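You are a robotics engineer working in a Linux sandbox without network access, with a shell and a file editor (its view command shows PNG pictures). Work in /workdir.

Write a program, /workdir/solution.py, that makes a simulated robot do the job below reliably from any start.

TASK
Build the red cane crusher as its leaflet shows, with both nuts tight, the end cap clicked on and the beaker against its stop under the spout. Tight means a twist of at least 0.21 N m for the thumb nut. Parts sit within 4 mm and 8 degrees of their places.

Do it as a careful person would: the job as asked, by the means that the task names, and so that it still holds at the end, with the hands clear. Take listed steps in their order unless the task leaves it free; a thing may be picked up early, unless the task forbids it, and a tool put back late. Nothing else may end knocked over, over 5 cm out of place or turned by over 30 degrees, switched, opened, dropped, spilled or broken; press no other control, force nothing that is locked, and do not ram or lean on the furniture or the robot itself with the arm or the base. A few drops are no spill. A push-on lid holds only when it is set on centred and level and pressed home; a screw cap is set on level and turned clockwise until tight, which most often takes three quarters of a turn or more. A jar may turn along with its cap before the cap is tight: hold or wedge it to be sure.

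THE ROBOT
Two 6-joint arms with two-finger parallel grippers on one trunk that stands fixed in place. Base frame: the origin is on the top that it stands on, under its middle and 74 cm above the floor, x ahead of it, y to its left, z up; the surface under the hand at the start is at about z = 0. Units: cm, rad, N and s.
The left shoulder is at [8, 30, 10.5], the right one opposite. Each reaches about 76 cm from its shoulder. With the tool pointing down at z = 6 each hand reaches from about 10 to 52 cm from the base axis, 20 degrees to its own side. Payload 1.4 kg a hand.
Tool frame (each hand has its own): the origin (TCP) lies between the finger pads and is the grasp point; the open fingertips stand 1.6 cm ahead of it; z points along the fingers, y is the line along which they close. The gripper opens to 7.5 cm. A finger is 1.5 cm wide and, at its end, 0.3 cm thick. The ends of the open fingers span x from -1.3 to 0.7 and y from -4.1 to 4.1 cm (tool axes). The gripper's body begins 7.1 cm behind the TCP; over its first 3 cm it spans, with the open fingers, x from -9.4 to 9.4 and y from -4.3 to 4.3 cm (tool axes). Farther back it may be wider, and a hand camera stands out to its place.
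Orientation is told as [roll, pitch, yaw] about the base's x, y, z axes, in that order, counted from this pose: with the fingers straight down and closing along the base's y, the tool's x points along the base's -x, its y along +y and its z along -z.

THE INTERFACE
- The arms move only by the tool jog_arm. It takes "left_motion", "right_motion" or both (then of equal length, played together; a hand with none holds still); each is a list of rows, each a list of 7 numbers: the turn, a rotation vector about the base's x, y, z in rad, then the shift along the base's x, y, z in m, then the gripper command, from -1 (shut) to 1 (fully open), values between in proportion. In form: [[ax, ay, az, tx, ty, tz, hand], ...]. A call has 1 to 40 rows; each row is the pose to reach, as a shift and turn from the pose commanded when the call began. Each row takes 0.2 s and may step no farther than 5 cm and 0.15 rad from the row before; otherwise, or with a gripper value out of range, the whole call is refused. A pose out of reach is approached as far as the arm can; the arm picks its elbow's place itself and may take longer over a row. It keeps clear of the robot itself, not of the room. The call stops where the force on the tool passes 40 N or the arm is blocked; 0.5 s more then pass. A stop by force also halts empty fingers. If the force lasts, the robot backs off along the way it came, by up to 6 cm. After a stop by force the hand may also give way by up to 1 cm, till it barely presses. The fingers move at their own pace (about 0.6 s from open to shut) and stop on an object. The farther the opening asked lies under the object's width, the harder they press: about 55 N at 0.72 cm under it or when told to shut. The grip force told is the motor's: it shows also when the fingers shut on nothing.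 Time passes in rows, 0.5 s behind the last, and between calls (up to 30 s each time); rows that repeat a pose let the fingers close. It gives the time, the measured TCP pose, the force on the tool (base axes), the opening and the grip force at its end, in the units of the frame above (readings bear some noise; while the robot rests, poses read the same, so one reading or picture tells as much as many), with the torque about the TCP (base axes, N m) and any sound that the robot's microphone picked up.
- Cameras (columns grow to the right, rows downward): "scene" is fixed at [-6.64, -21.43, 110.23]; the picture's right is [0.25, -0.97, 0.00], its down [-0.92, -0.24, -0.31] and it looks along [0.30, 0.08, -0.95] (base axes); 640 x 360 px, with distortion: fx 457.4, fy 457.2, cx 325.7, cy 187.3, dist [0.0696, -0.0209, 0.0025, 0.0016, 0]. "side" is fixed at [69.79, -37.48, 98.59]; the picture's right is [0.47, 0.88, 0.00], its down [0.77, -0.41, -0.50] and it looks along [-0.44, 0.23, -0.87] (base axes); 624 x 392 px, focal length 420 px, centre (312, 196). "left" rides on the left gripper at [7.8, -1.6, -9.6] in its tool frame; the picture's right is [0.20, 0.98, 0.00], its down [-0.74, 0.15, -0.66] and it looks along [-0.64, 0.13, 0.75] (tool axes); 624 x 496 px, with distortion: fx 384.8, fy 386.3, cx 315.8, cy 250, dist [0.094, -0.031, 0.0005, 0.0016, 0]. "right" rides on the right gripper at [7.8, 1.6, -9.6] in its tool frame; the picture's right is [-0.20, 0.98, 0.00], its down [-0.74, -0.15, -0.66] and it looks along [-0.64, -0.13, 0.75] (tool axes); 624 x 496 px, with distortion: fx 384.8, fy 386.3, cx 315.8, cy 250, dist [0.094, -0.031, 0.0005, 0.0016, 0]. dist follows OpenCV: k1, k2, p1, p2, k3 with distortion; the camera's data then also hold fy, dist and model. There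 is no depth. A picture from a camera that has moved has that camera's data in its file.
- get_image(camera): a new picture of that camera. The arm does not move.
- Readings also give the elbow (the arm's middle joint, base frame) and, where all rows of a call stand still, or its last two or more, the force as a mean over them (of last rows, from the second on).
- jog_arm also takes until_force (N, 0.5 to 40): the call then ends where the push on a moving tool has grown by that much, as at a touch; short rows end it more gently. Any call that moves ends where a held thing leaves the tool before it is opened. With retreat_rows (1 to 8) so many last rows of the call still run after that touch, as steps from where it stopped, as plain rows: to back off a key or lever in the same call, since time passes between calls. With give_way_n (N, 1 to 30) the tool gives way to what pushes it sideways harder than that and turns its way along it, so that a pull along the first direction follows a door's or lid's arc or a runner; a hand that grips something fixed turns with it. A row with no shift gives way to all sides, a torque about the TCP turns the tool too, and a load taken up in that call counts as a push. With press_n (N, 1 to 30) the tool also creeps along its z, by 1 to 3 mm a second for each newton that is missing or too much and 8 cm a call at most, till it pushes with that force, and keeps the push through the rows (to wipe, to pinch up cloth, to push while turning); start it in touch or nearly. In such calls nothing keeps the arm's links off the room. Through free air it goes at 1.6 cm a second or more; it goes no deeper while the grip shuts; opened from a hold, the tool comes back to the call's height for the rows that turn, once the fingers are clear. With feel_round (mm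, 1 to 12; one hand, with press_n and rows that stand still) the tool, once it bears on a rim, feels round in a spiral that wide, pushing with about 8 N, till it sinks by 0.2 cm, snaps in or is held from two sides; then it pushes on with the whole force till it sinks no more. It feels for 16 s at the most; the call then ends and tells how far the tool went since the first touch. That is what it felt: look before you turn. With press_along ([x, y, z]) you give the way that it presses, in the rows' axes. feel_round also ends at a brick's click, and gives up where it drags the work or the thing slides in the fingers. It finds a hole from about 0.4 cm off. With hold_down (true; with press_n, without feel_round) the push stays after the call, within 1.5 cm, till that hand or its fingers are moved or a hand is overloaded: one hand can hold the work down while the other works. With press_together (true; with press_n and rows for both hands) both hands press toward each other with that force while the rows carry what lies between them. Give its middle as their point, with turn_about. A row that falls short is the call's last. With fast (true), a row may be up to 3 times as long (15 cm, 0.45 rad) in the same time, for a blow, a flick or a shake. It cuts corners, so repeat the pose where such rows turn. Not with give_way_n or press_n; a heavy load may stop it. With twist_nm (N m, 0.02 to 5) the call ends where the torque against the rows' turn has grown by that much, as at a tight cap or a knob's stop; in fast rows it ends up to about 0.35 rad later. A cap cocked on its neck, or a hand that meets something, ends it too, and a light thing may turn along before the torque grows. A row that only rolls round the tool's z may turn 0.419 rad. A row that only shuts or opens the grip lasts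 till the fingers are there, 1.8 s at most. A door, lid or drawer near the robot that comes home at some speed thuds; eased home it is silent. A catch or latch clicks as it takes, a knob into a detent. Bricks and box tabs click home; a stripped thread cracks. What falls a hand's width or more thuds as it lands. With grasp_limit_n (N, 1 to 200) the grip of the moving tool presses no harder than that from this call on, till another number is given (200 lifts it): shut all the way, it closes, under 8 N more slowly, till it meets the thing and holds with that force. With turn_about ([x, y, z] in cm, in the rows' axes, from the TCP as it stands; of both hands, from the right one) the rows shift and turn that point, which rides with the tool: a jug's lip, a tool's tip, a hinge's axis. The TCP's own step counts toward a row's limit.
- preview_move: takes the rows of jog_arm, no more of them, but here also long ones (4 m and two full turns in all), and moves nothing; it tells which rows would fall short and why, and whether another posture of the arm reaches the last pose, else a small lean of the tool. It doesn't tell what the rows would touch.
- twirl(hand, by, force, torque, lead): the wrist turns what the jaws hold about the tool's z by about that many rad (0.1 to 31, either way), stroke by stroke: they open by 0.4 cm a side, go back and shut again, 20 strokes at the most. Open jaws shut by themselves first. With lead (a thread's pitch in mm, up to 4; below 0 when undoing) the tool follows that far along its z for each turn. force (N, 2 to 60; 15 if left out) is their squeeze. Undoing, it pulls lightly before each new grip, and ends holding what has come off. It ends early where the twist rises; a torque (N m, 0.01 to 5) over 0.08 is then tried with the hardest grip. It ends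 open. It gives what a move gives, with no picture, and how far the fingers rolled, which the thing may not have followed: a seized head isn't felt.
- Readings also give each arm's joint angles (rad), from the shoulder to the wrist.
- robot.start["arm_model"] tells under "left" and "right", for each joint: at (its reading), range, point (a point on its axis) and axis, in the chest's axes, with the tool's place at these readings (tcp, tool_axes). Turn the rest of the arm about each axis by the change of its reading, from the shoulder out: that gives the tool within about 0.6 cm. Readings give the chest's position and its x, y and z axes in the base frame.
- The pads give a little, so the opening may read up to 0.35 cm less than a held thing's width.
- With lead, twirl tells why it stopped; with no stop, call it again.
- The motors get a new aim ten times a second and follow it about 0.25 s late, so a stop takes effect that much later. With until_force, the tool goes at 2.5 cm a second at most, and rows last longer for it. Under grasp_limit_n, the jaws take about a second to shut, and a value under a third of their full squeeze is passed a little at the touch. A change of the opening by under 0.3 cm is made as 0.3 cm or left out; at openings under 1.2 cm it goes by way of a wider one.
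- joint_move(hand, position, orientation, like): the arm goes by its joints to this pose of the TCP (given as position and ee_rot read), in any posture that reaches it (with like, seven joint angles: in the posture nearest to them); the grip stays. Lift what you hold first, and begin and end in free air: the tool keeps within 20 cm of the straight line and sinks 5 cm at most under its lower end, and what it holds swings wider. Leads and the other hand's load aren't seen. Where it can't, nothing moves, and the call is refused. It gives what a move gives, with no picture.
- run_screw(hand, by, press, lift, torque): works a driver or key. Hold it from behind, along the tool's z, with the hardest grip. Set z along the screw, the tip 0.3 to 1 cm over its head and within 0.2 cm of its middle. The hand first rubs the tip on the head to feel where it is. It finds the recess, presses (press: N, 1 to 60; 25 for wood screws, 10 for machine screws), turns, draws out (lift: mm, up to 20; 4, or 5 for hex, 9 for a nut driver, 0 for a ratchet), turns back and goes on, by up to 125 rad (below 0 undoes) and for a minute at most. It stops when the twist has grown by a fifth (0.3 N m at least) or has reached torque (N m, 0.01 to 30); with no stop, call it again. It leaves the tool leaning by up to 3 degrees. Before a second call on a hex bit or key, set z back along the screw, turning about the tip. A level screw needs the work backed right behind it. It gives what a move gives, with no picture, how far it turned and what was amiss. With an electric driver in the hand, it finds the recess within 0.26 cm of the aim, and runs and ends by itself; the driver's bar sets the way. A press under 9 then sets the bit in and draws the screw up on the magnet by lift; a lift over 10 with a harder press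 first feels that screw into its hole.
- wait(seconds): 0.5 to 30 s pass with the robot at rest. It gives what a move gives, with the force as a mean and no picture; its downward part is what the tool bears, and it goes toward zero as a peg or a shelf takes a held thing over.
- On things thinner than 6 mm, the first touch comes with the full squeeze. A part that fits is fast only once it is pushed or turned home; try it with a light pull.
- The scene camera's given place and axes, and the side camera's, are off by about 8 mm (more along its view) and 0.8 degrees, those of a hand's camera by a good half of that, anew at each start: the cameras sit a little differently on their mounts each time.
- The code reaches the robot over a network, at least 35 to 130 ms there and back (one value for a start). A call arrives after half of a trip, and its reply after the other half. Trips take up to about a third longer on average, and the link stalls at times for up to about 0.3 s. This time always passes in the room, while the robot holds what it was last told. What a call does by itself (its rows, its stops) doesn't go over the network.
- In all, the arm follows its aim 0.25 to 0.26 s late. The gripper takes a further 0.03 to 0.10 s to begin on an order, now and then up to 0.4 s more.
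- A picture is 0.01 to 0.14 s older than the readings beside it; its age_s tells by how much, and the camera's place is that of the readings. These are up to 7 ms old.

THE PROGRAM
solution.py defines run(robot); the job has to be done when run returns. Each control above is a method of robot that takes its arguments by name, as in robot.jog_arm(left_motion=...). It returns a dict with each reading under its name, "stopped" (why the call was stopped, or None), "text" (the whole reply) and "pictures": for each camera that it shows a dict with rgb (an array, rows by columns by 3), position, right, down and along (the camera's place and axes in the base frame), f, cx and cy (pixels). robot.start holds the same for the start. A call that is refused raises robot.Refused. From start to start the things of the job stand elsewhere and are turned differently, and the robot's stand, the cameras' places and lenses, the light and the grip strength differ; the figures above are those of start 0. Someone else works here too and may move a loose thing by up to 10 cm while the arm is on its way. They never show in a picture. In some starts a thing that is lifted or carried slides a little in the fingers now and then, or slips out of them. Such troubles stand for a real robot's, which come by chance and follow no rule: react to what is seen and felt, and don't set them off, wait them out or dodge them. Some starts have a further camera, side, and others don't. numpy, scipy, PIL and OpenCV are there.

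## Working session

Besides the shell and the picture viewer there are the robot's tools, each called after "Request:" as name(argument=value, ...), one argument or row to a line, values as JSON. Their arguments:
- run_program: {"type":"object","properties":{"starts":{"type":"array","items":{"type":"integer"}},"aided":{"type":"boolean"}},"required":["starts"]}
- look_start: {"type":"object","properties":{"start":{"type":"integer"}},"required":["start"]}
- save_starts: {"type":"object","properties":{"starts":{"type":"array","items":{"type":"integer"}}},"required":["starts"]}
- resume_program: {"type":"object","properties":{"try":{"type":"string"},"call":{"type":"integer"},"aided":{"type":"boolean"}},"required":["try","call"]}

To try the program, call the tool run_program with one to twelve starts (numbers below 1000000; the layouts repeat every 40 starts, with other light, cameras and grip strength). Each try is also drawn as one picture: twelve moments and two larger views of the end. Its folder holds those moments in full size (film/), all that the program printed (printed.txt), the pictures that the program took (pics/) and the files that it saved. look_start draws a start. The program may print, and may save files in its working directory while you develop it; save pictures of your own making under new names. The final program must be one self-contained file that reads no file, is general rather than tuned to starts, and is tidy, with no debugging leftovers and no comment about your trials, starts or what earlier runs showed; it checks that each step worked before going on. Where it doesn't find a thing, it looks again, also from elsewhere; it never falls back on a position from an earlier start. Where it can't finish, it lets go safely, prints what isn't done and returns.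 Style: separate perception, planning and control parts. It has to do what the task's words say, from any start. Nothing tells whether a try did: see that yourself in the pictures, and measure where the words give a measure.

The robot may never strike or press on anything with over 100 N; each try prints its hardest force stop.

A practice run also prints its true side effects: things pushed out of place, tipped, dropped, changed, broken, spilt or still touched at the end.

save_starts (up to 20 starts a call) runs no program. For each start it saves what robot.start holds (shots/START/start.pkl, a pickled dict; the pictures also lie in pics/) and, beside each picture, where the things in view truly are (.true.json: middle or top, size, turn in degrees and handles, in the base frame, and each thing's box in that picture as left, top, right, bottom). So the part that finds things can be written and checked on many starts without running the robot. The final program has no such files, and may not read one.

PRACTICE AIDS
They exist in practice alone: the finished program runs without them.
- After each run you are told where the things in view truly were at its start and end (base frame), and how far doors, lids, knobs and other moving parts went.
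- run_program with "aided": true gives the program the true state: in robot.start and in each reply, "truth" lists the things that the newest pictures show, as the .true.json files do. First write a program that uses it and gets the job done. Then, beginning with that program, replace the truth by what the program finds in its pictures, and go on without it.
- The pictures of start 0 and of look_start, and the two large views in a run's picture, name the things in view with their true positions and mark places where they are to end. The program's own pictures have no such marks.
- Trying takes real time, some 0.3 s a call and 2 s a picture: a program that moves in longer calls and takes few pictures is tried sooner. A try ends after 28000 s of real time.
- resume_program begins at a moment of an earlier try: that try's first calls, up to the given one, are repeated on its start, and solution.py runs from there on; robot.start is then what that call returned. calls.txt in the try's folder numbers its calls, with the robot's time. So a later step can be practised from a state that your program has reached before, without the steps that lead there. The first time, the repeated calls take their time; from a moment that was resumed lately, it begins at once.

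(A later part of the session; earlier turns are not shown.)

```bash
cd /workdir && cat src/k_work.py; echo ------; cat tmp/e2.py; echo -----; cat tmp/e3.py; echo -----; cat tmp/s1.py; echo ----; cat dev/devrun.py
```

```text
def find_in_hand(part, picture, mount):
    """Fits a held part's pose to its hand's picture; it may have slid and swung between the pads. Tells how well the
    two then agree."""
    shape, before, pads = part.kind.shape, part.frame.at, inverse(mount)
    part.frame.parent, kept, picture.frame.cov = picture.frame, picture.frame.cov, None

    def settled(start, reaches):
        part.frame.at = start
        for some in (reaches, (2.5, 2, 1.6)):
            outlines = [Outline(picture, shape, part.frame)]
            settle(outlines, {part.frame: start}, some, keep=False)
        return agreement(outlines)[0], part.frame.at

    fit, at = settled(before, (6, 3, 3))
    if fit < 0.6:
        steps, camera = np.arange(-1.0, 1.01, 0.1), picture.frame.at
        shifts = lattice(steps, [0], steps) @ (camera @ pads)[:3, :3].T
        swings = [turn_about(carry(pads, 0.7 * Z), rot_about(pads[:3, 1], angle)) for angle in np.arange(-45, 46, 3) * DEG]
        found = sorted((seek(shape, camera @ swing @ before, [picture], shifts) for swing in swings), key=lambda f: -f[0])
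        for _, start in found[:4]:
            other_fit, other = settled(inverse(camera) @ start, (3, 3))
            if other_fit > fit + 0.1:
                fit, at = other_fit, other
    part.frame.at, picture.frame.cov = at, kept
    log("hold", round(fit, 2), step_between(mount @ before, mount @ at) * [57, 57, 57, 1, 1, 1])
    return fit


def find_crusher(scene, pictures, held=None):
    """Settles the cameras, the crusher with its parts and a held part on pictures. Tells for each part how well it
    agrees with them, and how much of its edges they show."""
    scene.base.frame.cov = doubt(np.array([0.02, 0.02, 0.3]) * DEG, (0.1, 0.1, 0.01))
    loose = [held] if held else []
    things = [scene.base] + loose + [part for part in scene.parts if part.seat]
    priors = {each.frame: each.frame.at for each in pictures + things}
    for picture in pictures:
        picture.frame.cov = doubt(0.5 * DEG, 0.2)
    for reaches in ((14,), (5, 3, 3), (2.5, 2, 1.6)):
        outlines = {}
        for thing in things[:None if reaches[0] < 10 else 1 + len(loose)]:
            screens = scene.screens([thing]) + [s for part in loose if part is not thing for s in part.screens()]
            outlines[thing] = [Outline(picture, thing.kind.shape, thing.frame, screens) for picture in pictures
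                               if picture.faces(thing.middle(), thing.kind.shape.size)]
        settle(sum(outlines.values(), []), priors, reaches, keep=False)
    log("measure", *[f"{t.kind.name[:3]}{o.picture.hand[0]} %.2f/%d" % agreement([o]) for t in things[:1 + len(loose)] for o in outlines[t]],
        "bias", *[step_between(priors[p.frame], p.frame.at) * [57, 57, 57, 1, 1, 1] for p in pictures])
    snap(sum(outlines.values(), []), things[1 if held else -1])
    return {thing: agreement(outlines[thing]) for thing in things}


class Worker(Hands):
    """Takes parts up and fits them, guided by the hands' cameras."""

    def sighted(self, part, pictures, span):
        """Corrects a loose part's pose by fresh pictures. Tells how well it then agrees with them."""
        shape, screens = part.kind.shape, self.scene.screens([part])
        steps = np.arange(-span, span + 0.01, 0.06)
        at = seek(shape, part.frame.world(), pictures[-1:], lattice(steps, steps, [0]), screens)[1]
        flat = abs(at[2, 2]) > 0.997
        cov = doubt(np.array([1, 1, 5] if flat else [4, 4, 5]) * DEG, (0.4, 0.4, 0.15))
        weight, fit, frame = refine(shape, at, pictures, screens, cov, (3, 3, 3, 2.5, 2, 1.6))
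        log("sighted", part.kind.name, carry(frame.at, shape.middle) - part.middle(), round(weight), fit)
        if fit > 0.5:
            part.frame = frame
        return fit

    def pick(self, part, leg):
        hand, drive = leg.hand, self.drive
        grasp = part.frame.world() @ leg.hold
        opening, back = self.approach(hand, part, leg.grip, grasp)
        self.go(hand, self.arms[hand].joints_for(shifted(grasp, back)), opening)
        for share, span in ((0.3, 1.0), (0.0, 0.3)):
            before = part.frame.world()
            if self.sighted(part, [drive.picture(hand)], span) < 0.5:
                raise Trouble(f"the {part.kind.name} is not where it was")
            grasp = follows(part.kind, before, part.frame.world(), leg.grip.point) @ grasp
            drive.reach(hand, shifted(grasp, share * back))
        log("at grasp", step_between(drive.tool(hand), grasp)[3:])
        self.close_on(hand, part, leg.grip)
        drive.lift(hand, 2.5, part.kind.mass)

    def check_hold(self, hand):
        """Finds the held part's pose in the fingers; returns the picture that told it."""
        picture = self.drive.picture(hand)
        find_in_hand(self.held[hand], picture, self.arms[hand].mount())
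        return picture

    def put(self, hand, rest):
        """Sets the held part down on the table."""
        drive, arm, kind = self.drive, self.arms[hand], self.held[hand].kind
        self.check_hold(hand)
        turns = np.zeros(1) if kind.fold == 1 else np.arange(72) * np.pi / 36
        tool = best_pose(arm, self.scene.solids(), self.in_tool(hand), drive.opening(hand), rest[0] @ spin(turns),
                         (0.1 * Z, 2.5 * Z)) @ inverse(self.in_tool(hand))
        self.go(hand, arm.joints_for(shifted(tool, 2.5 * Z)))
        drive.reach(hand, shifted(tool, -0.25 * Z), 3.0)
        log("put", step_between(tool, drive.tool(hand))[3:])
        part = self.let_go(hand, 0.5)
        drive.play(hand, [drive.wish[hand]] * 4)
        part.frame.at = rest[1]
        return part


class Fitting:
    """Brings the part that a hand holds into its seat, while the other hand's camera watches."""

    def __init__(self, worker, hand, seat):
        self.worker, self.hand, self.seat = worker, hand, seat
        self.drive, self.scene, self.arm, self.part = worker.drive, worker.scene, worker.arms[hand], worker.held[hand]
        self.out = self.scene.base.frame.at[:3, :3] @ seat.out
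        self.seated, self.watched = None, False

    def mesh_turn(self, at):
        """The least turn with which a gear in a pose meshes with the gear on the long shaft."""
        mate = next((part for part in self.scene.parts if part.kind is GEAR and part.seat
                     and part.seat.shaft is ROLL_SEATS[0]), None)
        if mate is None or self.seat.kind is not GEAR:
            return 0.0
        between = np.arctan2(*(at[:3, 3] - mate.middle())[1::-1])
        return wrap(2 * between - yaw_of(mate.frame.world()) - yaw_of(at) + np.pi / 12, np.pi / 6)

    def posture(self, distance):
        return self.arm.joints_for(shifted(self.seated, distance * self.out))

    def arrive(self):
        """Takes the part to where it waits before the first gate, and the other camera to a view of it."""
        worker, hand, seat = self.worker, self.hand, self.seat
        worker.check_hold(hand)
        turns = np.zeros(1) if seat.kind.fold == 1 else np.arange(48) * np.pi / 24
        poses = self.scene.base.frame.at @ pose(seat.place) @ spin(turns)
        poses = poses @ spin(np.array([self.mesh_turn(at) for at in poses]))
        at = best_pose(self.arm, self.scene.solids(), worker.in_tool(hand), self.drive.opening(hand), poses,
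                       way_in(self.scene, seat))
        self.seated = at @ inverse(worker.in_tool(hand))
        waiting = np.array([self.posture(seat.gates[0] + more) for more in (0.8, 1.1, 1.4, 1.7)])
        merits = worker.space(hand).clearance(waiting, 0.8) + 0.02 * np.arange(4) * (self.arm.room(waiting) > 0.04)
        worker.go(hand, waiting[merits.argmax()])
        self.watch(at)

    def watch(self, at):
        worker, hand, other, seat = self.worker, self.hand, OTHER[self.hand], self.seat
        postures = [self.drive.joints(hand), self.posture(seat.gates[0] / 2), self.posture(seat.drop)]
        middles, radii = (np.concatenate(each) for each in zip(*[worker.balls(hand, q) for q in postures]))
        space = Space(worker.arms[other], hand_balls(other, FULL_OPENING), self.scene.solids(), (middles, radii))
        places = [(x, 0, 0) for x, _ in STUDS] if seat.kind is PLATE else heading(np.arange(4) * np.pi / 2) * 0.7
        points = np.concatenate([carry(at, places) + (gate + more) * self.out
                                 for gate, more in ((seat.gates[0], 0.8), (seat.gates[0], 0.0), (seat.gates[-1], 0.0))])
        eye = carry(self.drive.tool(hand), self.arm.mount()[:3, 3])
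        q = side_view(space, self.drive.lenses[other], self.drive.balls(hand), points, eye, self.scene.screens(),
                      self.drive.joints(other), worker.rng)
        self.watched = q is not None
        if self.watched and travel_between(q, self.drive.joints(other)) > 0.02:
            worker.go(other, q, FULL_OPENING, tidy=False)

    def measure(self, gate):
        """Finds in fresh pictures the tool's pose, as the arm's model has it, in which the part is seated."""
        part, seat, base = self.part, self.seat, self.scene.base
        pictures = [self.worker.check_hold(self.hand)]
        if self.watched:
            pictures.append(self.drive.picture(OTHER[self.hand]))
        modelled = pictures[0].frame.at
        found = find_crusher(self.scene, pictures, part)
        into_model = modelled @ inverse(pictures[0].frame.at)
        goal = base.frame.at @ pose(seat.place)
        if seat.shaft and gate == seat.gates[0]:
            top = seat.place[2] + gate - seat.shaft.place[2]
            goal = shifted(goal, (carry(self.scene.fitted(seat.shaft).frame.world(), top * Z) - goal[:3, 3]) * [1, 1, 0])
        at = inverse(goal) @ part.frame.world()
        log("off", at[:3, 3], "tilt", at[:2, 2] / DEG, "yaw", yaw_of(at) / DEG)
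        move = follows(part.kind, part.frame.world(), goal, (0, 0, 0))
        move = turn_about(goal[:3, 3], rot_about(Z, self.mesh_turn(move @ part.frame.world()))) @ move
        self.seated = into_model @ move @ inverse(into_model) @ self.drive.tool(self.hand)

    def offset(self):
        """How far the part has still to go along its way, and its shift across the way."""
        origin = self.worker.in_tool(self.hand)[:3, 3]
        offset = carry(self.drive.tool(self.hand), origin) - carry(self.seated, origin)
        return offset @ self.out, offset - (offset @ self.out) * self.out

    def slide(self, distance):
        """Moves the part on to a distance from its seat, a short way at a time, till something stops it."""
        while True:
            aim = max(distance, self.offset()[0] - 1.8)
            self.drive.reach(self.hand, shifted(self.seated, aim * self.out), 3.5)
            log("slide", aim, *self.offset(), self.drive.readings[self.hand + "_ft_force"])
            if aim == distance or self.offset()[0] > aim + 1.0:
                return

    def enter(self, gate):
        """Gets the part past one of its seat's gates."""
        drive, hand, seat, trim = self.drive, self.hand, self.seat, np.zeros(3)
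        first = gate == seat.gates[0]
        if not first:
            self.slide(gate + 0.5)
        for attempt in range(12):
            if attempt % 2 == 0 and (first or attempt or seat.kind in (GEAR, PLATE)):
                self.measure(gate)
            top = next((h for h in (1.2, 0.9, 0.6) if self.arm.room(self.posture(gate + h)) > 0.02), 0.4)
            top, low = gate + min(top, 1.2 if first else 0.6), max(gate - 0.7, seat.drop - 0.2)
            up = drive.line(hand, shifted(self.seated, trim + top * self.out), step=0.7)
            down = drive.line(hand, shifted(self.seated, trim + low * self.out), self.arm.tool(up[-1]), 0.5)
            drive.play(hand, [*up, up[-1], *down])
            if gate - 0.35 <= self.offset()[0] < gate - 0.05:
                drive.reach(hand, shifted(self.seated, trim + (low - 0.35) * self.out), 2.5)
            left, aside = self.offset()
            log("peck", gate, left, aside, drive.readings[hand + "_ft_force"], drive.opening(hand))
            if left < gate - 0.35:
                return
            trim -= 0.5 * aside
        raise Trouble(f"the {seat.kind.name} does not go in")

    def insert(self):
        self.arrive()
        for gate in self.seat.gates:
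            self.enter(gate)
        self.slide(self.seat.drop - 0.25)

    def release(self):
        part, base = self.worker.let_go(self.hand), self.scene.base
        at = pose(self.seat.place) @ spin(yaw_of(inverse(base.frame.at) @ part.frame.at))
        part.frame, part.seat = Frame(at, doubt(np.array([2, 2, 3]) * DEG, (0.15, 0.15, 0.3)), base.frame), self.seat
        self.worker.withdraw(self.hand)
        self.scene.parts.remove(part), self.scene.parts.append(part)
        found = find_crusher(self.scene, [self.drive.picture(hand) for hand in HANDS])
        log("VERIFY", part.kind.name, *found[part], step_between(at, part.frame.at) * [57, 57, 57, 1, 1, 1])
        part.frame.at = pose(self.seat.place) @ spin(yaw_of(part.frame.at))
        part.frame.cov = doubt(np.array([0.5, 0.5, 3]) * DEG, 0.05)


class Screwing:
    """Turns a thumb nut down its stud, stroke by stroke, with a leaning hand."""
    OPEN = 4.1

    def __init__(self, worker, nut):
        self.worker, self.drive, self.scene, self.nut = worker, worker.drive, worker.scene, nut
        self.at = self.scene.base.frame.at @ pose((*nut.seat.place[:2], PLATE_TOP + 0.2))
        solids = self.scene.solids([nut])
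        plans = {hand: longest_stroke(Space(worker.arms[hand], hand_balls(hand, self.OPEN), solids), self.at)
                 for hand in HANDS}
        self.hand = min(plans, key=lambda hand: plans[hand][0])
        self.tools = plans[self.hand][1]
        if self.tools is None:
            raise Trouble("no hand can turn the thumb nut")
        self.arm = worker.arms[self.hand]
        log("stroke", self.hand, 7.5 * (len(self.tools) - 1), np.arccos(-self.tools[0][2, 2]) / DEG, plans[self.hand][0])

    def sight(self):
        """Finds the nut's height over the plate, and sets the stroke about the nut as the hand's camera sees it."""
        picture = self.drive.picture(self.hand)
        modelled, self.nut.frame.cov = picture.frame.at, doubt(np.array([0.5, 0.5, 1]) * DEG, (0.03, 0.03, 0.3))
        find_crusher(self.scene, [picture])
        at = modelled @ inverse(picture.frame.at) @ self.scene.base.frame.at
        shift = carry(at, (*self.nut.seat.place[:2], PLATE_TOP + 0.2)) - self.at[:3, 3]
        self.at, self.tools = shifted(self.at, shift), shifted(self.tools, shift)
        log("nut", shift, self.nut.frame.at[2, 3] - PLATE_TOP)
        return self.nut.frame.at[2, 3] - PLATE_TOP

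    def arrive(self):
        worker, grasp = self.worker, self.tools[len(self.tools) // 2]
        worker.make_room(self.hand, self.arm.joints_for(self.tools))
        back = worker.approach(self.hand, self.nut, NUT.grips[0], grasp)[1]
        worker.go(self.hand, self.arm.joints_for(shifted(grasp, back)), self.OPEN)
        self.sight()
        self.drive.reach(self.hand, self.tools[len(self.tools) // 2])
        self.drive.play(self.hand, self.arm.joints_for(self.tools[len(self.tools) // 2::-1]))

    def postures(self, step):
        """The stroke's postures, a step of turn apart."""
        turns = -np.arange(0, (len(self.tools) - 1) * np.pi / 24, step)
        return self.arm.joints_for(turn_about(self.at[:3, 3], rot_about(Z, turns)) @ self.tools[0])
------
def do_seat(W,robot,k):
    S=W.scene;seat=SEATS[k]
    while True:
        for part in sorted([p for p in S.parts if p.kind is seat.kind and not p.seat],key=lambda p:norm(p.middle()-S.base.middle())-99*p.frame.at[2,2]):
            try: leg=Handling(W.arms,S,part).first_leg(seat);break
            except Trouble as e: log(e)
        else: raise Trouble('no plan %d'%k)
        h=leg.hand;log('LEG',k,seat.kind.name,h,np.arctan2(-leg.hold[2,0],-leg.hold[2,2])/DEG,leg.grip.point,leg.rest is not None)
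        W.pick(part,leg)
        if leg.rest is None: break
        W.put(h,leg.rest)
    F=Fitting(W,h,seat)
    if seat.kind is NUT: F.arrive();F.measure(seat.gates[0]);W.seated=F.seated;save_state(W,robot,'nut%d'%k);raise Trouble('at nut')
    F.insert();F.release();save_state(W,robot,'done%d'%k)
def run(robot):
    robot=Spy(robot);W=Worker(robot);d=W.drive;record(d);s=dev_setup(robot,W)
    try:
        for k in range(13): do_seat(W,robot,k)
    except Trouble as e: print(k,e)
-----
exec(open('/workdir/tmp/e2.py').read().split('def run(')[0].replace("    if seat.kind is NUT:","    if 0:"))
def run(robot):
    robot=Spy(robot);W=resume(robot,'016_start3/ck_267');d=W.drive;record(d);S=W.scene;seat=SEATS[12]
    do_seat(W,robot,12);N=Screwing(W,S.fitted(seat));h=N.hand;N.arrive();arm=N.arm
    def state(tag):
        lag=step_between(d.tool(h),arm.tool(d.wish[h]));log(tag,'lag',lag[:3]/DEG,lag[3:],'f',d.readings[h+'_ft_force'],'m',d.readings[h+'_moment'],d.opening(h))
    for k in range(30):
        d.fingers(h,2.0);stop=d.play(h,N.postures(3*DEG),twist_nm=0.25);state('end%d'%k)
        if stop: break
        d.fingers(h,N.OPEN);d.play(h,N.postures(7.5*DEG)[::-1])
        if k%4==3: N.sight()
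    save_state(W,robot,'tight');d.fingers(h,N.OPEN);d.play(h,[q for q in N.postures(7.5*DEG)[::-1] if 1][int(np.argmin(norm(N.postures(7.5*DEG)[::-1]-d.joints(h)))):]);N.sight();d.fingers(h,2.0)
    for q in N.postures(1.5*DEG)[:24]:
        stop=d.play(h,[q]*2);state('more')
        if stop or 'heard' in robot.last and robot.last['heard']: break
-----
PARK=np.array([-1.1,-0.3,1.25,1.4,1.57,0])
def run(robot):
    robot=Spy(robot);d=Driver(robot);rng=np.random.default_rng(1);t0=time.time()
    for h in HANDS:
        t=d.tool(h);az=-SIDE[h]*d.joints(h)[0]
        d.play(h,d.line(h,nudged(t,np.r_[-0.45*heading(az+np.pi/2),-2,0,13]),step=2))
    def space(h): return Space(d.arms[h],hand_balls(h,7.5),[block((43,90),(-100,100),(0,27.5))],d.balls(OTHER[h]),floor=19)
    def go(h,q): d.follow(h,space(h).path(d.joints(h),q,rng))
    def cells(x0,x1,y0,y1,z=2.):
        c=Chart((x0,y0),(x1,y1),3.).points(z).reshape(-1,3);return c[np.min([norm(c[:,:2]-k) for k in((0,0),(6,30),(6,-30))],0)>6]
    P=[]
    def look(h,*groups):
        V=[]
        for c,n,dist,early in groups: V+=plan_views(space(h),d.lenses[h],c,n,dist,rng,earlier=early,tries=500)
        for q in in_short_order(d.joints(h),V):
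            try: go(h,q)
            except Trouble as e: print(e);continue
            P.append(d.picture(h))
    go('left',PARK)
    look('right',(cells(18,42,-25,36,8.),4,(36,55),[]))
    (bx,by),ang=find_tray(P)
    base=np.r_[cells(bx-7,bx+7,by-8,by+8,8.)];leaf=np.array([(50+z/2,by+y,z) for y in range(-4,30,5) for z in (3,10,17,24)])
    for h,n,lo,hi in(('right',11,-56,12),('left',14,-2,61)):
        look(h,(base,4,(24,48),[]),(leaf,4,(26,55),[]),(cells(5,57,by+lo,by+hi),n,(26,48),P))
        if h=='right': go(h,PARK)
    print(len(P),'pictures %.0f s real, %.0f cpu; tray %.1f %.1f %.0f'%(time.time()-t0,time.process_time(),bx,by,ang/DEG))
----
import sys,pickle,time,os,importlib.util,traceback,glob
def load():
    spec=importlib.util.spec_from_file_location('crusher',BUILD);m=importlib.util.module_from_spec(spec);sys.modules['crusher']=m;spec.loader.exec_module(m);return m
LOG=open('log.txt','w')
def devlog(*a):
    print(*[np.round(x,2) if isinstance(x,(np.ndarray,float)) else x for x in a],file=LOG,flush=True)
class Spy:
    """counts calls, keeps the metadata of pictures"""
    def __init__(s,r): s.r=r;s.start=r.start;s.Refused=r.Refused;s.n=0;s.last=r.start;s.meta=[];s.drive=None;s.rec=[];s.truth=r.start.get('truth')
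    def __getattr__(s,k):
        f=getattr(s.r,k)
        def call(**a):
            r=f(**a);s.n+=1
            if k=='get_image':
                c=a['camera'];s.truth=r.get('truth');s.meta.append(dict(n=s.n,cam=c,lens={x:y for x,y in r['pictures'][c].items() if x!='rgb'},last={x:y for x,y in s.last.items() if x not in('pictures','truth','text','arm_model')},truth=r.get('truth')))
                pickle.dump(s.meta,open('meta.pkl','wb'))
            else:
                s.last=r
                odd=[(x,r[x]) for x in r if not x.startswith(('left_','right_','time_s','text','pictures','truth','chest','head')) and r[x] and 'joints allow' not in x]
                if odd: devlog('  !',s.n,k,odd)
            return r
        return call
def which_start(robot):
    p=np.r_[robot.start['left_position'],robot.start['right_position']]
    T=pickle.load(open('/workdir/tmp/startpos.pkl','rb'));return min(T,key=lambda s:norm(T[s]-p))
def unpack_scene(d):
    K={k.name:k for k in COUNTS};S=Scene(Part(BASE,Frame(d['base'],None)),d['wood'])
    S.boards=[(BOARDS[k],Frame(a,None)) for k,a in d['boards']];S.stands=[(STAND,Frame(a,None)) for a in d['stands']];S.clutter=[Solid(*c) for c in d['clutter']]
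    S.parts=[Part(K[n],Frame(grounded(S,K[n],a),doubt(3*DEG,.2))) for n,a in d['parts']];return S
def dev_setup(robot,H):
    s=which_start(robot);d=pickle.load(open(f'/workdir/tmp/scene{s}.pkl','rb'))
    for h in HANDS:
        t=H.drive.tool(h);az=-SIDE[h]*H.drive.joints(h)[0]
        H.drive.play(h,H.drive.line(h,nudged(t,np.r_[-0.45*heading(az+np.pi/2),-2,0,13]),step=2))
    for h in HANDS: H.arms[h].values=d['values'][h].copy()
    H.scene=unpack_scene(d);devlog('start',s,os.getcwd());return s
NPIC=[0]
def snap(outlines,part):
    """drawn outlines, one panel a picture"""
    ims=[];name=part.kind.name[:3];centre=part.middle() if part.kind in(PLATE,CRANK) else part.frame.world()[:3,3];half=max(4.5,min(12,1.2*part.kind.shape.size))
    for p in dict.fromkeys(o.picture for o in outlines):
        if centre is None: c,k=p.size/2,1.
        else: c,dep=p.project(centre);k=250/(half*p.focal[0]/dep)
        A=np.array([[-k,0,250+k*c[0]],[0,-k,250+k*c[1]]]);im=cv2.warpAffine((255*(p.rgb[:,:,::-1]/255.)**0.8).astype(np.uint8),A,(500,500),flags=cv2.INTER_CUBIC)
        for o in outlines:
            if o.picture is p and len(o.rows):
                for x in o.lay()[1]@A[:,:2].T+A[:,2]: cv2.circle(im,tuple(np.round(x*16).astype(int)),11,(255,255,0),-1,cv2.LINE_AA,4)
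        ims.append(im)
    NPIC[0]+=1;devlog('  v%03d'%NPIC[0]);ims and cv2.imwrite('v%03d_%s.jpg'%(NPIC[0],name),np.hstack(ims))
REC=[]
def record(drive):
    play=drive.play
    def logged(hand,*a,**k):
        r=play(hand,*a,**k);R=drive.readings
        REC.append(dict(hand=hand,aim=drive.aim[hand].copy(),read=drive.read(hand),f=R[hand+'_ft_force'],m=R[hand+'_moment'],load=drive.load[hand],stop=r,t=R['time_s']));pickle.dump(REC,open('rec.pkl','wb'));return r
    drive.play=logged
def save_state(W,robot,tag):
    """checkpoint for resume_program"""
    S=W.scene;d=W.drive
    part=lambda p:(p.kind.name,p.frame.at,p.frame.cov,SEATS.index(p.seat) if p.seat else None)
    st=dict(values={h:W.arms[h].values for h in HANDS},base=S.base.frame.at,wood=S.wood,boards=[(1 if len(sh.fine)>1 else -1,f.at) for sh,f in S.boards],stands=[f.at for _,f in S.stands],clutter=[(c.at,c.half,c.round) for c in S.clutter],parts=[],
        full=[part(p) for p in S.parts],held={h:part(p) for h,p in W.held.items()},drive={k:getattr(d,k) for k in('aim','lead','push','asked','load','wish','readings','lenses')},more={k:getattr(W,k) for k in('seated','width') if hasattr(W,k)})
    st['drive']['readings']={k:v for k,v in d.readings.items() if k not in('pictures','truth','arm_model')}
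    pickle.dump(st,open('ck_%03d_%s.pkl'%(robot.n,tag),'wb'));devlog('== checkpoint',robot.n,tag,'t=%.0f cpu=%.0f'%(d.readings['time_s'],time.process_time()))
def resume(robot,f):
    st=pickle.load(open(glob.glob('/workdir/runs/'+f+'*.pkl')[0],'rb'));K={k.name:k for k in COUNTS}
    robot.start=dict(st['drive']['readings'],pictures=st['drive']['lenses']);robot.last=robot.start;robot.n=int(f.split('ck_')[1][:3]);W=Worker(robot);S=W.scene=unpack_scene(st)
    for h in HANDS: W.arms[h].values=st['values'][h]
    vars(W.drive).update(st['drive']);vars(W).update(st['more'])
    S.parts=[Part(K[n],Frame(a,c,S.base.frame if k is not None else None),None if k is None else SEATS[k]) for n,a,c,k in st['full']]
    W.held={h:Part(K[n],Frame(a,c,Frame(W.drive.tool(h)@W.arms[h].mount(),None))) for h,(n,a,c,k) in st['held'].items()};return W
```

```bash
cd /workdir && grep -n "end\|more\|nut \|stroke\|!" runs/020_start3/log.txt | cut -c1-170 | sed -n '1,6p;20,60p'; cat lg.sh; cat dev/sub.py; python3 - <<'E'
import pickle,collections
for s in (3,8,12,15,16,18,19,21,23,30,34,37):
    d=pickle.load(open(f'/workdir/tmp/scene{s}.pkl','rb'));print(s,dict(collections.Counter(n[:7] for n,a in d['parts'])))
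E
```

```text
1:plan thumb nut 0.7 0.5
2:LEG 12 thumb nut left 22.5 (0, 0, 1.0) False
3:sighted thumb nut [ 0.13  0.22 -0.15] 90 0.94
4:sighted thumb nut [0.05 0.03 0.03] 103 0.92
6:closed thumb nut -0.01 53.2
17:VERIFY thumb nut 0.82 141.76 [ 0.37  0.84  0.01 -0.03  0.05  0.04]
38:end9 lag [-0.19 -0.09 -0.31] [0.   0.02 0.02] f [-2.9, 0.1, -3.6] m [-0.07, -0.06, 0.09] 2.89
39:end10 lag [ 0.46  0.05 -0.13] [0.01 0.03 0.08] f [-2.7, -0.5, -3.6] m [0.16, 0.01, 0.05] 2.7
40:end11 lag [ 0.81 -0.46  0.08] [-0.02  0.15 -0.02] f [-4.2, -1.2, -0.3] m [0.12, -0.19, 0.02] 2.7
43:nut [-0.05 -0.04 -0.05] 0.29
44:end12 lag [ 0.3   0.25 -0.61] [-0.   -0.01 -0.06] f [-0.8, 0.4, 1.0] m [0.11, 0.29, 0.01] 2.89
45:end13 lag [ 0.46  0.11 -0.33] [-0.04  0.04 -0.01] f [-2.1, -0.7, -2.5] m [0.17, -0.03, 0.06] 2.66
46:end14 lag [-0.19 -0.11 -0.02] [-0.05 -0.13  0.  ] f [-2.1, 0.7, -4.9] m [-0.07, -0.29, 0.08] 2.89
47:end15 lag [ 0.35  0.13 -0.45] [-0.02  0.05  0.02] f [0.6, -1.2, -0.4] m [0.13, 0.25, 0.03] 2.7
50:nut [0.03 0.03 0.02] 0.13
51:end16 lag [-0.01 -0.1  -0.6 ] [ 0.   -0.1   0.08] f [-0.9, 0.4, -2.3] m [0.11, 0.16, 0.09] 2.89
52:end17 lag [ 0.31 -0.3  -0.13] [-0.02  0.07  0.05] f [-3.7, -0.7, -3.9] m [-0.07, -0.26, 0.01] 2.7
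53:  ! 372 jog_arm [('stopped', 'stopped in row 37 (left hand): the torque grew by the amount asked; the commanded pose is now the measured one'), ('stopped in row 37 (le
54:end18 lag [0. 0. 0.] [0. 0. 0.] f [-0.6, 0.4, -1.0] m [-0.09, -0.15, 0.02] 2.89
58:nut [0.02 0.01 0.02] 0.01
59:more lag [-0.01 -0.24 -0.52] [-0.03 -0.1   0.07] f [-0.9, 1.1, -0.8] m [0.15, -0.04, 0.08] 2.7
60:more lag [ 0.04 -0.11 -1.58] [-0.   -0.07  0.06] f [-0.1, -1.1, 0.4] m [-0.21, 0.0, 0.19] 2.7
61:more lag [ 0.13 -0.02 -1.6 ] [-0.   -0.06  0.07] f [-1.6, 1.7, -3.2] m [-0.17, -0.16, 0.26] 2.7
62:more lag [ 0.07 -0.22 -2.35] [-0.03 -0.1   0.07] f [-0.2, -0.4, -0.1] m [-0.09, -0.06, 0.35] 2.7
63:more lag [ 0.02 -0.16 -2.6 ] [ 0.03 -0.02  0.06] f [1.2, -2.4, 1.2] m [0.06, 0.04, 0.36] 2.7
64:more lag [ 0.08 -0.11 -2.58] [-0.01 -0.06  0.08] f [-0.8, 0.4, 0.3] m [0.04, -0.13, 0.41] 2.7
65:more lag [ 0.19  0.14 -2.58] [ 0.02 -0.05  0.06] f [1.0, -2.4, 0.4] m [0.02, 0.05, 0.44] 2.7
66:more lag [ 0.17 -0.06 -3.03] [-0.02 -0.1   0.07] f [-0.1, -2.4, 1.1] m [0.25, -0.04, 0.55] 2.7
67:more lag [ 0.27 -0.11 -3.18] [-0.03 -0.11  0.07] f [-2.1, -1.0, -3.7] m [0.37, -0.06, 0.55] 2.74
68:more lag [ 0.3   0.1  -3.16] [-0.01 -0.08  0.07] f [1.5, -1.9, 1.2] m [0.02, -0.02, 0.48] 2.74
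69:more lag [ 0.35 -0.26 -3.48] [-0.04 -0.09  0.08] f [-1.8, -0.6, -2.5] m [0.15, -0.02, 0.6] 2.74
70:more lag [ 0.51 -0.01 -3.81] [-0.01 -0.09  0.07] f [0.5, -2.8, 1.6] m [0.29, -0.03, 0.63] 2.74
71:more lag [ 0.51 -0.15 -4.06] [-0.01 -0.07  0.06] f [0.8, -3.4, 0.1] m [0.32, -0.03, 0.72] 2.74
72:more lag [ 0.53 -0.05 -4.12] [0.05 0.02 0.06] f [0.1, -0.6, 0.7] m [-0.06, -0.01, 0.74] 2.74
73:more lag [ 0.63 -0.14 -4.28] [ 0.02 -0.06  0.03] f [0.8, -2.9, 0.0] m [0.14, 0.04, 0.75] 2.74
74:more lag [ 0.62 -0.21 -4.7 ] [ 0.02 -0.03  0.06] f [-0.6, -1.8, -1.5] m [0.23, -0.04, 0.79] 2.74
75:more lag [ 0.61 -0.42 -4.78] [ 0.02 -0.02  0.04] f [-1.1, -0.8, -4.3] m [0.07, 0.0, 0.75] 2.74
76:more lag [ 0.86 -0.4  -4.93] [ 0.03 -0.03  0.06] f [-1.3, -0.7, -4.2] m [0.12, 0.0, 0.8] 2.74
77:more lag [ 0.95 -0.37 -5.08] [0.07 0.   0.03] f [0.0, -1.9, -0.8] m [-0.04, 0.04, 0.81] 2.77
78:more lag [ 0.78 -0.34 -4.48] [ 0.01 -0.02  0.06] f [-0.1, -1.0, -2.9] m [0.16, 0.03, 0.75] 2.77
79:more lag [ 0.55 -0.41 -4.64] [-0.    0.    0.07] f [-0.3, -0.9, -2.1] m [0.03, 0.08, 0.71] 2.77
80:more lag [ 0.78 -0.15 -4.28] [-0.01  0.03  0.06] f [0.6, -2.3, -1.6] m [0.0, 0.07, 0.73] 2.81
81:more lag [ 0.58 -0.11 -4.27] [-0.04  0.03  0.07] f [0.5, -1.1, -0.7] m [0.01, 0.12, 0.61] 2.81
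82:more lag [ 0.36 -0.18 -4.15] [-0.07  0.05  0.05] f [-0.3, -0.7, -2.1] m [0.01, 0.01, 0.66] 2.81
#!/bin/bash
# lg.sh RUN FROM TO : log between the LEG lines of two seats, compact
awk -v a="LEG $2 " -v b="LEG $3 " 'index($0,a)==1{p=1} index($0,b)==1{p=0} p' /workdir/runs/$1/log.txt | grep -v -E "${4:-^XXX}" | sed -e 's/  */ /g;s/\[ /[/g;s/ \]/]/g' | cut -c1-${5:-170}
def sub(f,a,b,n=1):
    f=f if '/' in f else [x for x in __import__('glob').glob('/workdir/src/%s*.py'%f)][0]
    s=open(f).read();assert a in s,(f,a);open(f,'w').write(s.replace(a,b) if n==0 else s.replace(a,b,n))
def between(f,a,b,new):
    """replace from the start of a up to (not including) b; b None = to the end"""
    f=f if '/' in f else [x for x in __import__('glob').glob('/workdir/src/%s*.py'%f)][0]
    s=open(f).read();i=s.index(a);j=len(s) if b is None else s.index(b,i+1);open(f,'w').write(s[:i]+new+s[j:])
3 {'beaker': 1, 'thumb n': 1, 'short r': 2, 'gear': 3, 'bush': 6, 'end cap': 1, 'sleeve': 2, 'top pla': 1, 'crank': 1, 'long ro': 1}
8 {'beaker': 1, 'short r': 2, 'bush': 6, 'long ro': 1, 'thumb n': 2, 'end cap': 1, 'sleeve': 2, 'top pla': 1, 'gear': 4}
12 {'beaker': 1, 'short r': 2, 'thumb n': 2, 'gear': 2, 'bush': 6, 'end cap': 1, 'sleeve': 2, 'long ro': 1, 'crank': 1, 'top pla': 1}
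15 {'thumb n': 2, 'beaker': 1, 'gear': 2, 'short r': 2, 'bush': 6, 'sleeve': 2, 'top pla': 1, 'long ro': 1}
16 {'beaker': 1, 'thumb n': 1, 'bush': 6, 'gear': 3, 'long ro': 1, 'end cap': 1, 'sleeve': 2, 'short r': 2, 'top pla': 1}
18 {'beaker': 1, 'thumb n': 2, 'short r': 2, 'long ro': 1, 'bush': 6, 'end cap': 1, 'sleeve': 2, 'top pla': 1, 'crank': 1, 'gear': 2}
19 {'beaker': 1, 'thumb n': 2, 'gear': 3, 'short r': 2, 'bush': 6, 'end cap': 1, 'sleeve': 2, 'top pla': 1, 'crank': 1, 'long ro': 1}
21 {'beaker': 1, 'thumb n': 2, 'short r': 2, 'bush': 6, 'end cap': 1, 'sleeve': 2, 'top pla': 1, 'crank': 1, 'long ro': 1, 'gear': 3}
23 {'beaker': 1, 'gear': 3, 'thumb n': 2, 'short r': 3, 'bush': 6, 'end cap': 1, 'sleeve': 2, 'top pla': 1, 'crank': 1}
30 {'beaker': 1, 'gear': 3, 'bush': 6, 'thumb n': 1, 'end cap': 1, 'sleeve': 2, 'short r': 3, 'long ro': 1, 'top pla': 1, 'crank': 1}
34 {'beaker': 1, 'gear': 3, 'thumb n': 1, 'bush': 6, 'end cap': 1, 'sleeve': 2, 'short r': 2, 'long ro': 1, 'top pla': 1, 'crank': 1}
37 {'gear': 3, 'beaker': 1, 'bush': 6, 'thumb n': 2, 'short r': 2, 'long ro': 1, 'end cap': 1, 'sleeve': 2, 'top pla': 1, 'crank': 1}
```

```bash
cd /workdir && ls runs/020_start3 | head -30; head -5 runs/020_start3/calls.txt; tail -3 runs/020_start3/calls.txt; cat dev/lib.py
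```

```text
calls.txt
ck_289_done12.pkl
ck_372_tight.pkl
film
film.png
log.txt
meta.pkl
pics
printed.txt
rec.pkl
solution.py
v001_thu.jpg
v002_thu.jpg
v003_thu.jpg
v004_thu.jpg
v005_thu.jpg
v006_thu.jpg
v007_thu.jpg
v008_thu.jpg
1 2.0 s jog_arm
2 4.0 s jog_arm
3 7.5 s jog_arm
4 7.6 s get_image
5 9.1 s jog_arm
398 848.3 s jog_arm
399 849.3 s jog_arm
400 850.3 s jog_arm
import sys,pickle,glob,time,os
os.environ['OMP_NUM_THREADS']='1'
sys.path.insert(0,'/workdir');sys.path.insert(0,'/workdir/tmp')
from mont import mont
from truth import truth
exec(compile(''.join(open(f).read() for f in sorted(glob.glob('/workdir/src/*.py'))),'/workdir/tmp/all.py','exec'))
open('/workdir/tmp/all.py','w').write(''.join(open(f).read() for f in sorted(glob.glob('/workdir/src/*.py'))))
cv2.setNumThreads(1)
np.set_printoptions(precision=2,suppress=True,linewidth=170)
NOM={h:Arm(h) for h in HANDS}
def rpy(e): return Rotation.from_euler('xyz',e).as_matrix()@TOOL_DOWN
def old(run):
    out=[]
    for f in sorted(glob.glob(f'/workdir/runs/{run}/p*.pkl')):
        d=pickle.load(open(f,'rb'))
        if d['cam'] in HANDS and d['tag']!='grip':
            L=d['last'];d['q']={h:NOM[h].joints_for(pose(L[h+'_position'],rpy(L[h+'_ee_rot']))) for h in HANDS};d['shot']=d['r']['pictures'][d['cam']];out.append(d)
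    return out
def oldpic(d,M,cov=doubt(.12*DEG,.05)):
    h=d['cam'];B=[M[k].balls(M[k].true_joints(d['q'][k]),hand_balls(k,d['last'][k+'_opening'])) for k in HANDS]
    return Picture(d['shot'],h,d['q'][h],Frame(M[h].camera(d['q'][h])[0],cov),tuple(np.concatenate(b) for b in zip(*B)))
def models(): return {h:Arm(h) for h in HANDS}
def showm(M):
    for h in HANDS: v=M[h].values;print('  ',h,'off',v[:6]/DEG,'sag',v[6:12]/DEG,'mount',v[12:15]/DEG,v[15:18],'foot',v[18:21]/DEG,v[21:])
def loadK(s):
    D=old(f'005_start{s}')+(old(f'008_start{s}') if s!=22 else [])
    a,b,cams,sup,*_=pickle.load(open(f'/workdir/tmp/K{s}.pkl','rb'));M=models();M['left'].values=a;M['right'].values=b
    P=[oldpic(d,M) for d in D]
    for p,c,n in zip(P,cams,sup):
        if n>60: p.frame.at=c;p.frame.cov=doubt(.05*DEG,.03)
        p.n=n
    return P,M
def tri(obs):
    A=0;b=0
    for p,px in obs:
        r=unit(p.frame.at[:3,:3]@np.r_[p.slopes([px])[0],1]);m=np.eye(3)-np.outer(r,r);A=A+m;b=b+m@p.eye()
    x=np.linalg.solve(A,b);return x,max(norm(p.project(x)[0]-px) for p,px in obs)
def draw(o,size=300,pad=1.15,mark=True,r=12):
    pts,px,n,w=o.lay();c=(px.min(0)+px.max(0))/2;half=max(12,(px.max(0)-px.min(0)).max()/2*pad);k=size/2/half
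    M=np.array([[-k,0,size/2+k*c[0]],[0,-k,size/2+k*c[1]]]);im=cv2.warpAffine((255*(o.picture.rgb[:,:,::-1]/255.)**0.8).astype(np.uint8),M,(size,size),flags=cv2.INTER_CUBIC)
    if mark:
        for p in px@M[:,:2].T+M[:,2]: cv2.circle(im,tuple(np.round(p*16).astype(int)),r,(255,255,0),-1,cv2.LINE_AA,4)
    return im

def survey(run,M=None):
    """pictures of a dev run, as the program would have them"""
    M=M or models();P=[]
    meta=pickle.load(open(f'/workdir/runs/{run}/meta.pkl','rb'));files=sorted(glob.glob(f'/workdir/runs/{run}/pics/*.png'));files=[f for f in files if not os.path.basename(f).startswith('000')]
    assert len(files)==len(meta),(len(files),len(meta))
    for m,f in zip(meta,files):
        L=m['last'];q={h:NOM[h].joints_for(pose(L[h+'_position'],rpy(L[h+'_ee_rot']))) for h in HANDS}
        d=dict(cam=m['cam'],last=L,q=q,shot=dict(m['lens'],rgb=cv2.imread(f)[:,:,::-1].copy()))
        P.append(oldpic(d,M))
    return P,M
def sheet(P,cols=6,scale=.42,out='/workdir/tmp/a.png'):
    ims=[]
    for k,p in enumerate(P):
        im=np.ascontiguousarray((p if isinstance(p,np.ndarray) else p.rgb)[::-1,::-1,::-1]);cv2.putText(im,str(k),(5,45),0,1.6,(0,255,255),3);ims.append(im)
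    mont(ims,cols,out,scale)
def calib(run):
    """survey pictures with their (cached) unanchored calibration"""
    P,M=survey(run);f=f'/workdir/tmp/U{run}.pkl'
    if not os.path.exists(f):
        C=Calibration(M,P);pickle.dump((M['left'].values,M['right'].values,{k:v for k,v in vars(C).items() if k not in('arms','pictures')}),open(f,'wb'));return P,M,C
    M['left'].values,M['right'].values,v=pickle.load(open(f,'rb'));C=Calibration.__new__(Calibration);vars(C).update(v,arms=M,pictures=P);C._place_cameras();return P,M,C
def tbase(s):
    b=[t for t in truth(s%40) if t['name']=='crusher base'][0];return b['centre'][:2],b['yaw']
def anchored(s):
    run=f'012_start{s}';P,M=survey(run)
    M['left'].values,M['right'].values,v,b=pickle.load(open(f'/workdir/tmp/A{run}.pkl','rb'));C=Calibration.__new__(Calibration);vars(C).update(v,arms=M,pictures=P);C._place_cameras();return P,M,C,b
def gauge(s,b):
    c,y=tbase(s);return b@inverse(pose((*c,0))@spin(y*DEG))
def crops(P,x,n=3,half=9,size=380):
    x=np.array(x,float);c=[p for p in P if p.shows(x+np.array([[0,0,0],[2,2,0],[-2,-2,0],[2,-2,0],[-2,2,0]]),15).all()];c.sort(key=lambda p:norm(p.eye()-x));out=[]
    for p in c[:n]:
        px,d=p.project(x);k=size/2/(half*p.focal[0]/d)
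        out.append(cv2.warpAffine((255*(p.rgb[:,:,::-1]/255.)**0.8).astype(np.uint8),np.array([[-k,0,size/2+k*px[0]],[0,-k,size/2+k*px[1]]]),(size,size),flags=cv2.INTER_CUBIC))
    return out+[np.zeros((size,size,3),np.uint8)]*(n-len(out))
```

```bash
cd /workdir && cp -r src bak/src_ctx6a && python3 - <<'E'
import sys;sys.path.insert(0,'dev')
from sub import *
between('k_work','    def arrive(self):\n        worker, grasp = self.worker, self.tools',None,'''    def arrive(self):
        worker, grasp = self.worker, self.tools[len(self.tools) // 2]
        worker.make_room(self.hand, self.arm.joints_for(self.tools))
        back = worker.approach(self.hand, self.nut, NUT.grips[0], grasp)[1]
        worker.go(self.hand, self.arm.joints_for(shifted(grasp, back)), self.OPEN)
        self.sight()
        self.drive.reach(self.hand, self.tools[len(self.tools) // 2])
        self.swing_back()

    def postures(self, step):
        """The stroke's postures, a step of turn apart."""
        turns = -np.arange(0, (len(self.tools) - 1) * np.pi / 24, step)
        return self.arm.joints_for(turn_about(self.at[:3, 3], rot_about(Z, turns)) @ self.tools[0])

    def swing_back(self):
        """Opens the fingers and takes them back to the stroke's start."""
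        self.drive.relax(self.hand)
        self.drive.fingers(self.hand, self.OPEN)
        postures = self.postures(7.5 * DEG)
        self.drive.play(self.hand, postures[travel_between(postures, self.drive.joints(self.hand)).argmin()::-1])

    def grip(self):
        self.drive.fingers(self.hand, 2.0)
        if not 2.4 < self.drive.opening(self.hand) < 3.2:
            self.drive.fingers(self.hand, self.OPEN)
            raise Trouble("the fingers did not get the thumb nut")

    def twist(self):
        return self.drive.readings[f"{self.hand}_moment"][2]

    def run_down(self):
        """Turns the nut till it bears on the plate. Returns the twist that the arm reads when the nut runs free."""
        free, height, turned = [0.05], self.sight(), 0.0
        for _ in range(90):
            self.grip()
            stopped = self.drive.play(self.hand, self.postures((6 if height > 0.25 else 3) * DEG), twist_nm=0.25)
            free += [self.twist()] * (not stopped)
            self.swing_back()
            turned += len(self.tools) * np.pi / 24
            if stopped or turned > 2.5 * np.pi:
                before, height, turned = height, self.sight(), 0.0
                if stopped and height < 0.1:
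                    return np.median(free)
                if not stopped and height > max(before - 0.04, 0.3):
                    break
        raise Trouble("the thumb nut does not run down its stud")

    def tighten(self):
        self.arrive()
        wanted = self.run_down() + self.TWIST
        for _ in range(4):
            self.grip()
            for posture in self.postures(2 * DEG):
                if self.drive.play(self.hand, [posture] * 2) or self.twist() > wanted:
                    break
            twist = self.twist()
            log("twist", twist, wanted)
            self.drive.relax(self.hand)
            self.drive.fingers(self.hand, self.OPEN)
            if twist > wanted:
                self.nut.frame.at, self.nut.frame.cov = pose((*self.nut.seat.place[:2], PLATE_TOP)), doubt(0.01, 0.03)
                return
            self.swing_back()
        raise Trouble("the thumb nut does not get tight")
''')
sub('k_work','    OPEN = 4.1\n','    OPEN, TWIST = 4.1, 0.42\n')
sub('k_work','''        self.slide(self.seat.drop - 0.25)
''','''        self.slide(self.seat.drop - 0.25)
        if self.seat.kind is CAP:
            self.press()

    def press(self):
        """Pushes the part home, harder and harder, till it clicks."""
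        drive, hand = self.drive, self.hand
        for force in range(6, 40, 4):
            drive.push[hand] = -force * self.out
            drive.play(hand, [self.posture(0.0)] * 3)
            log("press", force, *self.offset(), drive.readings[hand + "_ft_force"], drive.aim[hand] - drive.read(hand), drive.readings["text"][-150:])
            if "click" in drive.readings["text"]:
                return
''')
sub('i_drive','''            aim += self.lead[hand]
''','''            aim[:] = np.clip(aim + self.lead[hand], JOINT_LOW - 0.02, JOINT_HIGH + 0.02)
''')
E
cat > tmp/e4.py <<'E'
exec(open('/workdir/tmp/e2.py').read().split('def run(')[0].replace("    if seat.kind is NUT:","    if 0:").replace("F.release();","F.release();seat.kind is NUT and Screwing(W,S.fitted(seat)).tighten();"))
def run(robot):
    robot=Spy(robot);W=resume(robot,'020_start3/ck_289');d=W.drive;record(d);S=W.scene
    Screwing(W,S.fitted(SEATS[12])).tighten();save_state(W,robot,'tight')
    for k in (14,15,16,17,19):
        try: do_seat(W,robot,k)
        except Trouble as e:
            print(k,e)
            if W.held: break
E
./mk.sh tmp/e4.py; python3 - <<'E'
import pickle
d=pickle.load(open('/workdir/shots/0/start.pkl','rb'));print([j['range'] for j in d['arm_model']['left']['joints']] if 'joints' in d['arm_model']['left'] else d['arm_model']['left'])
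E
```

```text
{'at': [0.00454, 0.43773, 0.0, 1.23953, 1.46154, 1.56504, 0.00977], 'range': [[-2.58309, 3.01942], [-1.53589, 2.05949], [0.0, 0.0], [0.03491, 3.05433], [-1.53589, 1.53589], [0.03491, 3.10669], [-2.05949, 2.05949]], 'point': [[6.0, 30.0, -4.09], [8.0, 29.99, 0.0], [8.0, 29.99, 0.0], [19.19, 29.94, 23.92], [44.19, 29.82, 27.28], [48.16, 29.81, 19.89], [44.22, 29.81, 16.35]], 'axis': [[0.0, 0.0, -1.0], [0.0045, 1.0, 0.0], [0.0, 0.0, 0.0], [0.0045, 1.0, 0.0], [0.0045, 1.0, 0.0], [1.0, -0.0045, 0.0029], [-0.0029, 0.0058, 1.0]], 'slides': [False, False, False, False, False, False, False], 'tcp': [39.86, 29.71, 3.24], 'tool_axes': [[-1.0, -0.0052, -0.0028], [-0.0052, 1.0, -0.0059], [0.0029, -0.0058, -1.0]]}
```

```bash
cd /workdir && sed -i 's/JOINT_LOW - 0.02, JOINT_HIGH + 0.02/JOINT_LOW - 0.012, JOINT_HIGH + 0.012/' src/i_drive.py && ./mk.sh tmp/e4.py
```

```text
(no output)
```

Request:
resume_program(
  try="020_start3",
  call=289,
  aided=true,
)

```text
start 3: the program ran to its end; ended at 879 s after 159 calls; force stops 0; side effects: crush gear0 is still touched; picture: runs/021_start3/film.png
truly, at the start (base frame, cm): crusher base middle [28.2, 4.1, 9.3], turned -91.0 degrees; juice beaker middle [27.0, 30.5, 3.6], turned 79.0 degrees; brass bush middle [28.0, 46.3, 2.1], turned 34.0 degrees; brass bush middle [41.1, 32.7, 2.2], turned -24.0 degrees; brass bush middle [26.3, 22.7, 2.1], turned 54.0 degrees; brass bush middle [16.1, 43.6, 2.1], turned 161.0 degrees; brass bush middle [16.4, 27.6, 2.1], turned -100.0 degrees; brass bush middle [16.2, 37.5, 2.1], turned -53.0 degrees; long roll middle [47.5, 35.2, 2.2], turned -175.0 degrees; short roll middle [29.7, 39.3, 6.9], turned -37.0 degrees; short roll middle [35.0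, 22.0, 6.9], turned -114.0 degrees; spacer sleeve middle [33.5, -32.7, 5.4], turned -90.0 degrees; spacer sleeve middle [33.5, -38.5, 5.4], turned -90.0 degrees; top plate middle [41.0, -27.5, 2.6], turned -90.0 degrees; gear middle [27.9, -33.8, 2.2], turned 95.0 degrees; gear middle [27.0, -26.5, 2.2], turned -90.0 degrees
truly, at the end (base frame, cm): crusher base middle [28.2, 4.1, 9.3], turned -91.0 degrees; juice beaker middle [27.0, 30.5, 3.6], turned 79.0 degrees; brass bush middle [29.8, 1.0, 16.9], turned -62.0 degrees; brass bush middle [16.1, 43.6, 2.1], turned 161.0 degrees; long roll middle [33.1, 4.0, 15.6], turned -116.0 degrees; short roll middle [29.9, 7.2, 14.1], turned -93.0 degrees; short roll middle [29.8, 1.0, 14.1], turned -139.0 degrees; spacer sleeve middle [31.5, 12.3, 12.1], turned -14.0 degrees; spacer sleeve middle [31.3, -4.1, 12.2], turned -38.0 degrees; top plate middle [31.4, 4.2, 16.7], turned -91.0 degrees; gear middle [28.0, -33.8, 4.8], turned 95.0 degrees; gear middle [33.1, 4.0, 18.8], turned 36.0 degrees; gear middle [27.7, -42.4, 1.9], turned -2.0 degrees; crusher crank middle [26.7, -12.4, 2.8], turned 47.0 degrees; thumb nut middle [31.5, 12.3, 17.8], turned 83.0 degrees; thumb nut middle [16.1, -28.5, 1.2], turned -148.0 degrees
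15 the right hand cannot bring the part there as it holds it
```

```bash
cd /workdir; grep -v "^  v\|^measure" runs/021_start3/log.txt | sed -e 's/  */ /g;s/\[ /[/g;s/ \]/]/g' | cut -c1-150; ls runs/021_start3/*.jpg | tail -5
```

```text
stroke left 120.0 22.5 2.22
nut [-0.02 0.05 -0.04] 0.81
nut [-0.09 -0.03 0.07] 0.78
nut [0.08 0.05 0.03] 0.62
nut [-0.03 -0.05 -0.05] 0.46
nut [-0.02 -0.01 0.04] 0.3
nut [0.01 0.1 -0.01] 0.14
 ! 398 jog_arm [('stopped', 'stopped in row 8 (left hand): the torque grew by the amount asked; the commanded pose is now the measured one'), ('stoppe
nut [0. -0.08 -0.02] 0.02
twist 0.57 0.47
== checkpoint 412 tight t=804 cpu=3
plan gear 0.6 2.1
LEG 14 gear right -37.5 (0, 0, 1.6) False
sighted gear [-0.08 0.11 0.13] 315 0.67
sighted gear [0.01 -0.06 0.05] 330 0.74
at grasp [0. 0.02 -0.1]
closed gear -0.16 46.8
hold 0.86 [-1.9 0.51 2.58 0.01 0.01 -0.]
side view 0.98 35
hold 0.25 [-0.17 0.62 0.38 -0.1 0.18 -0.06]
off [0.08 0.2 6.7] tilt [-0.57 0.13] yaw -135.49
peck 5.0 4.26 [0.19 -0.08 0.] [4.0, 1.0, 0.4] 2.17
slide 2.46 2.55 [0.21 -0.07 -0.] [2.6, 0.0, -1.0]
slide 0.75 0.71 [0.19 -0.1 0.] [3.4, 1.1, 0.6]
slide -0.25 0.09 [0.16 0.01 -0.] [2.2, 0.7, 2.2]
VERIFY gear 0.31 399.33 [-0.18 1.62 -1.98 0.05 -0.15 0.23]
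== checkpoint 438 done14 t=856 cpu=5
plan gear 0.4 1.3
LEG 15 gear right -37.5 (0, 0, 1.6) False
sighted gear [-0.2 0.03 0.17] 318 0.73
sighted gear [-0. -0.06 0.09] 332 0.78
at grasp [-0.03 0.04 -0.18]
closed gear -0.08 49.3
hold 0.85 [0.04 0.64 0.19 -0.01 0. 0.01]
runs/021_start3/v005_thu.jpg
runs/021_start3/v006_thu.jpg
runs/021_start3/v007_thu.jpg
runs/021_start3/v008_gea.jpg
runs/021_start3/v009_gea.jpg
```

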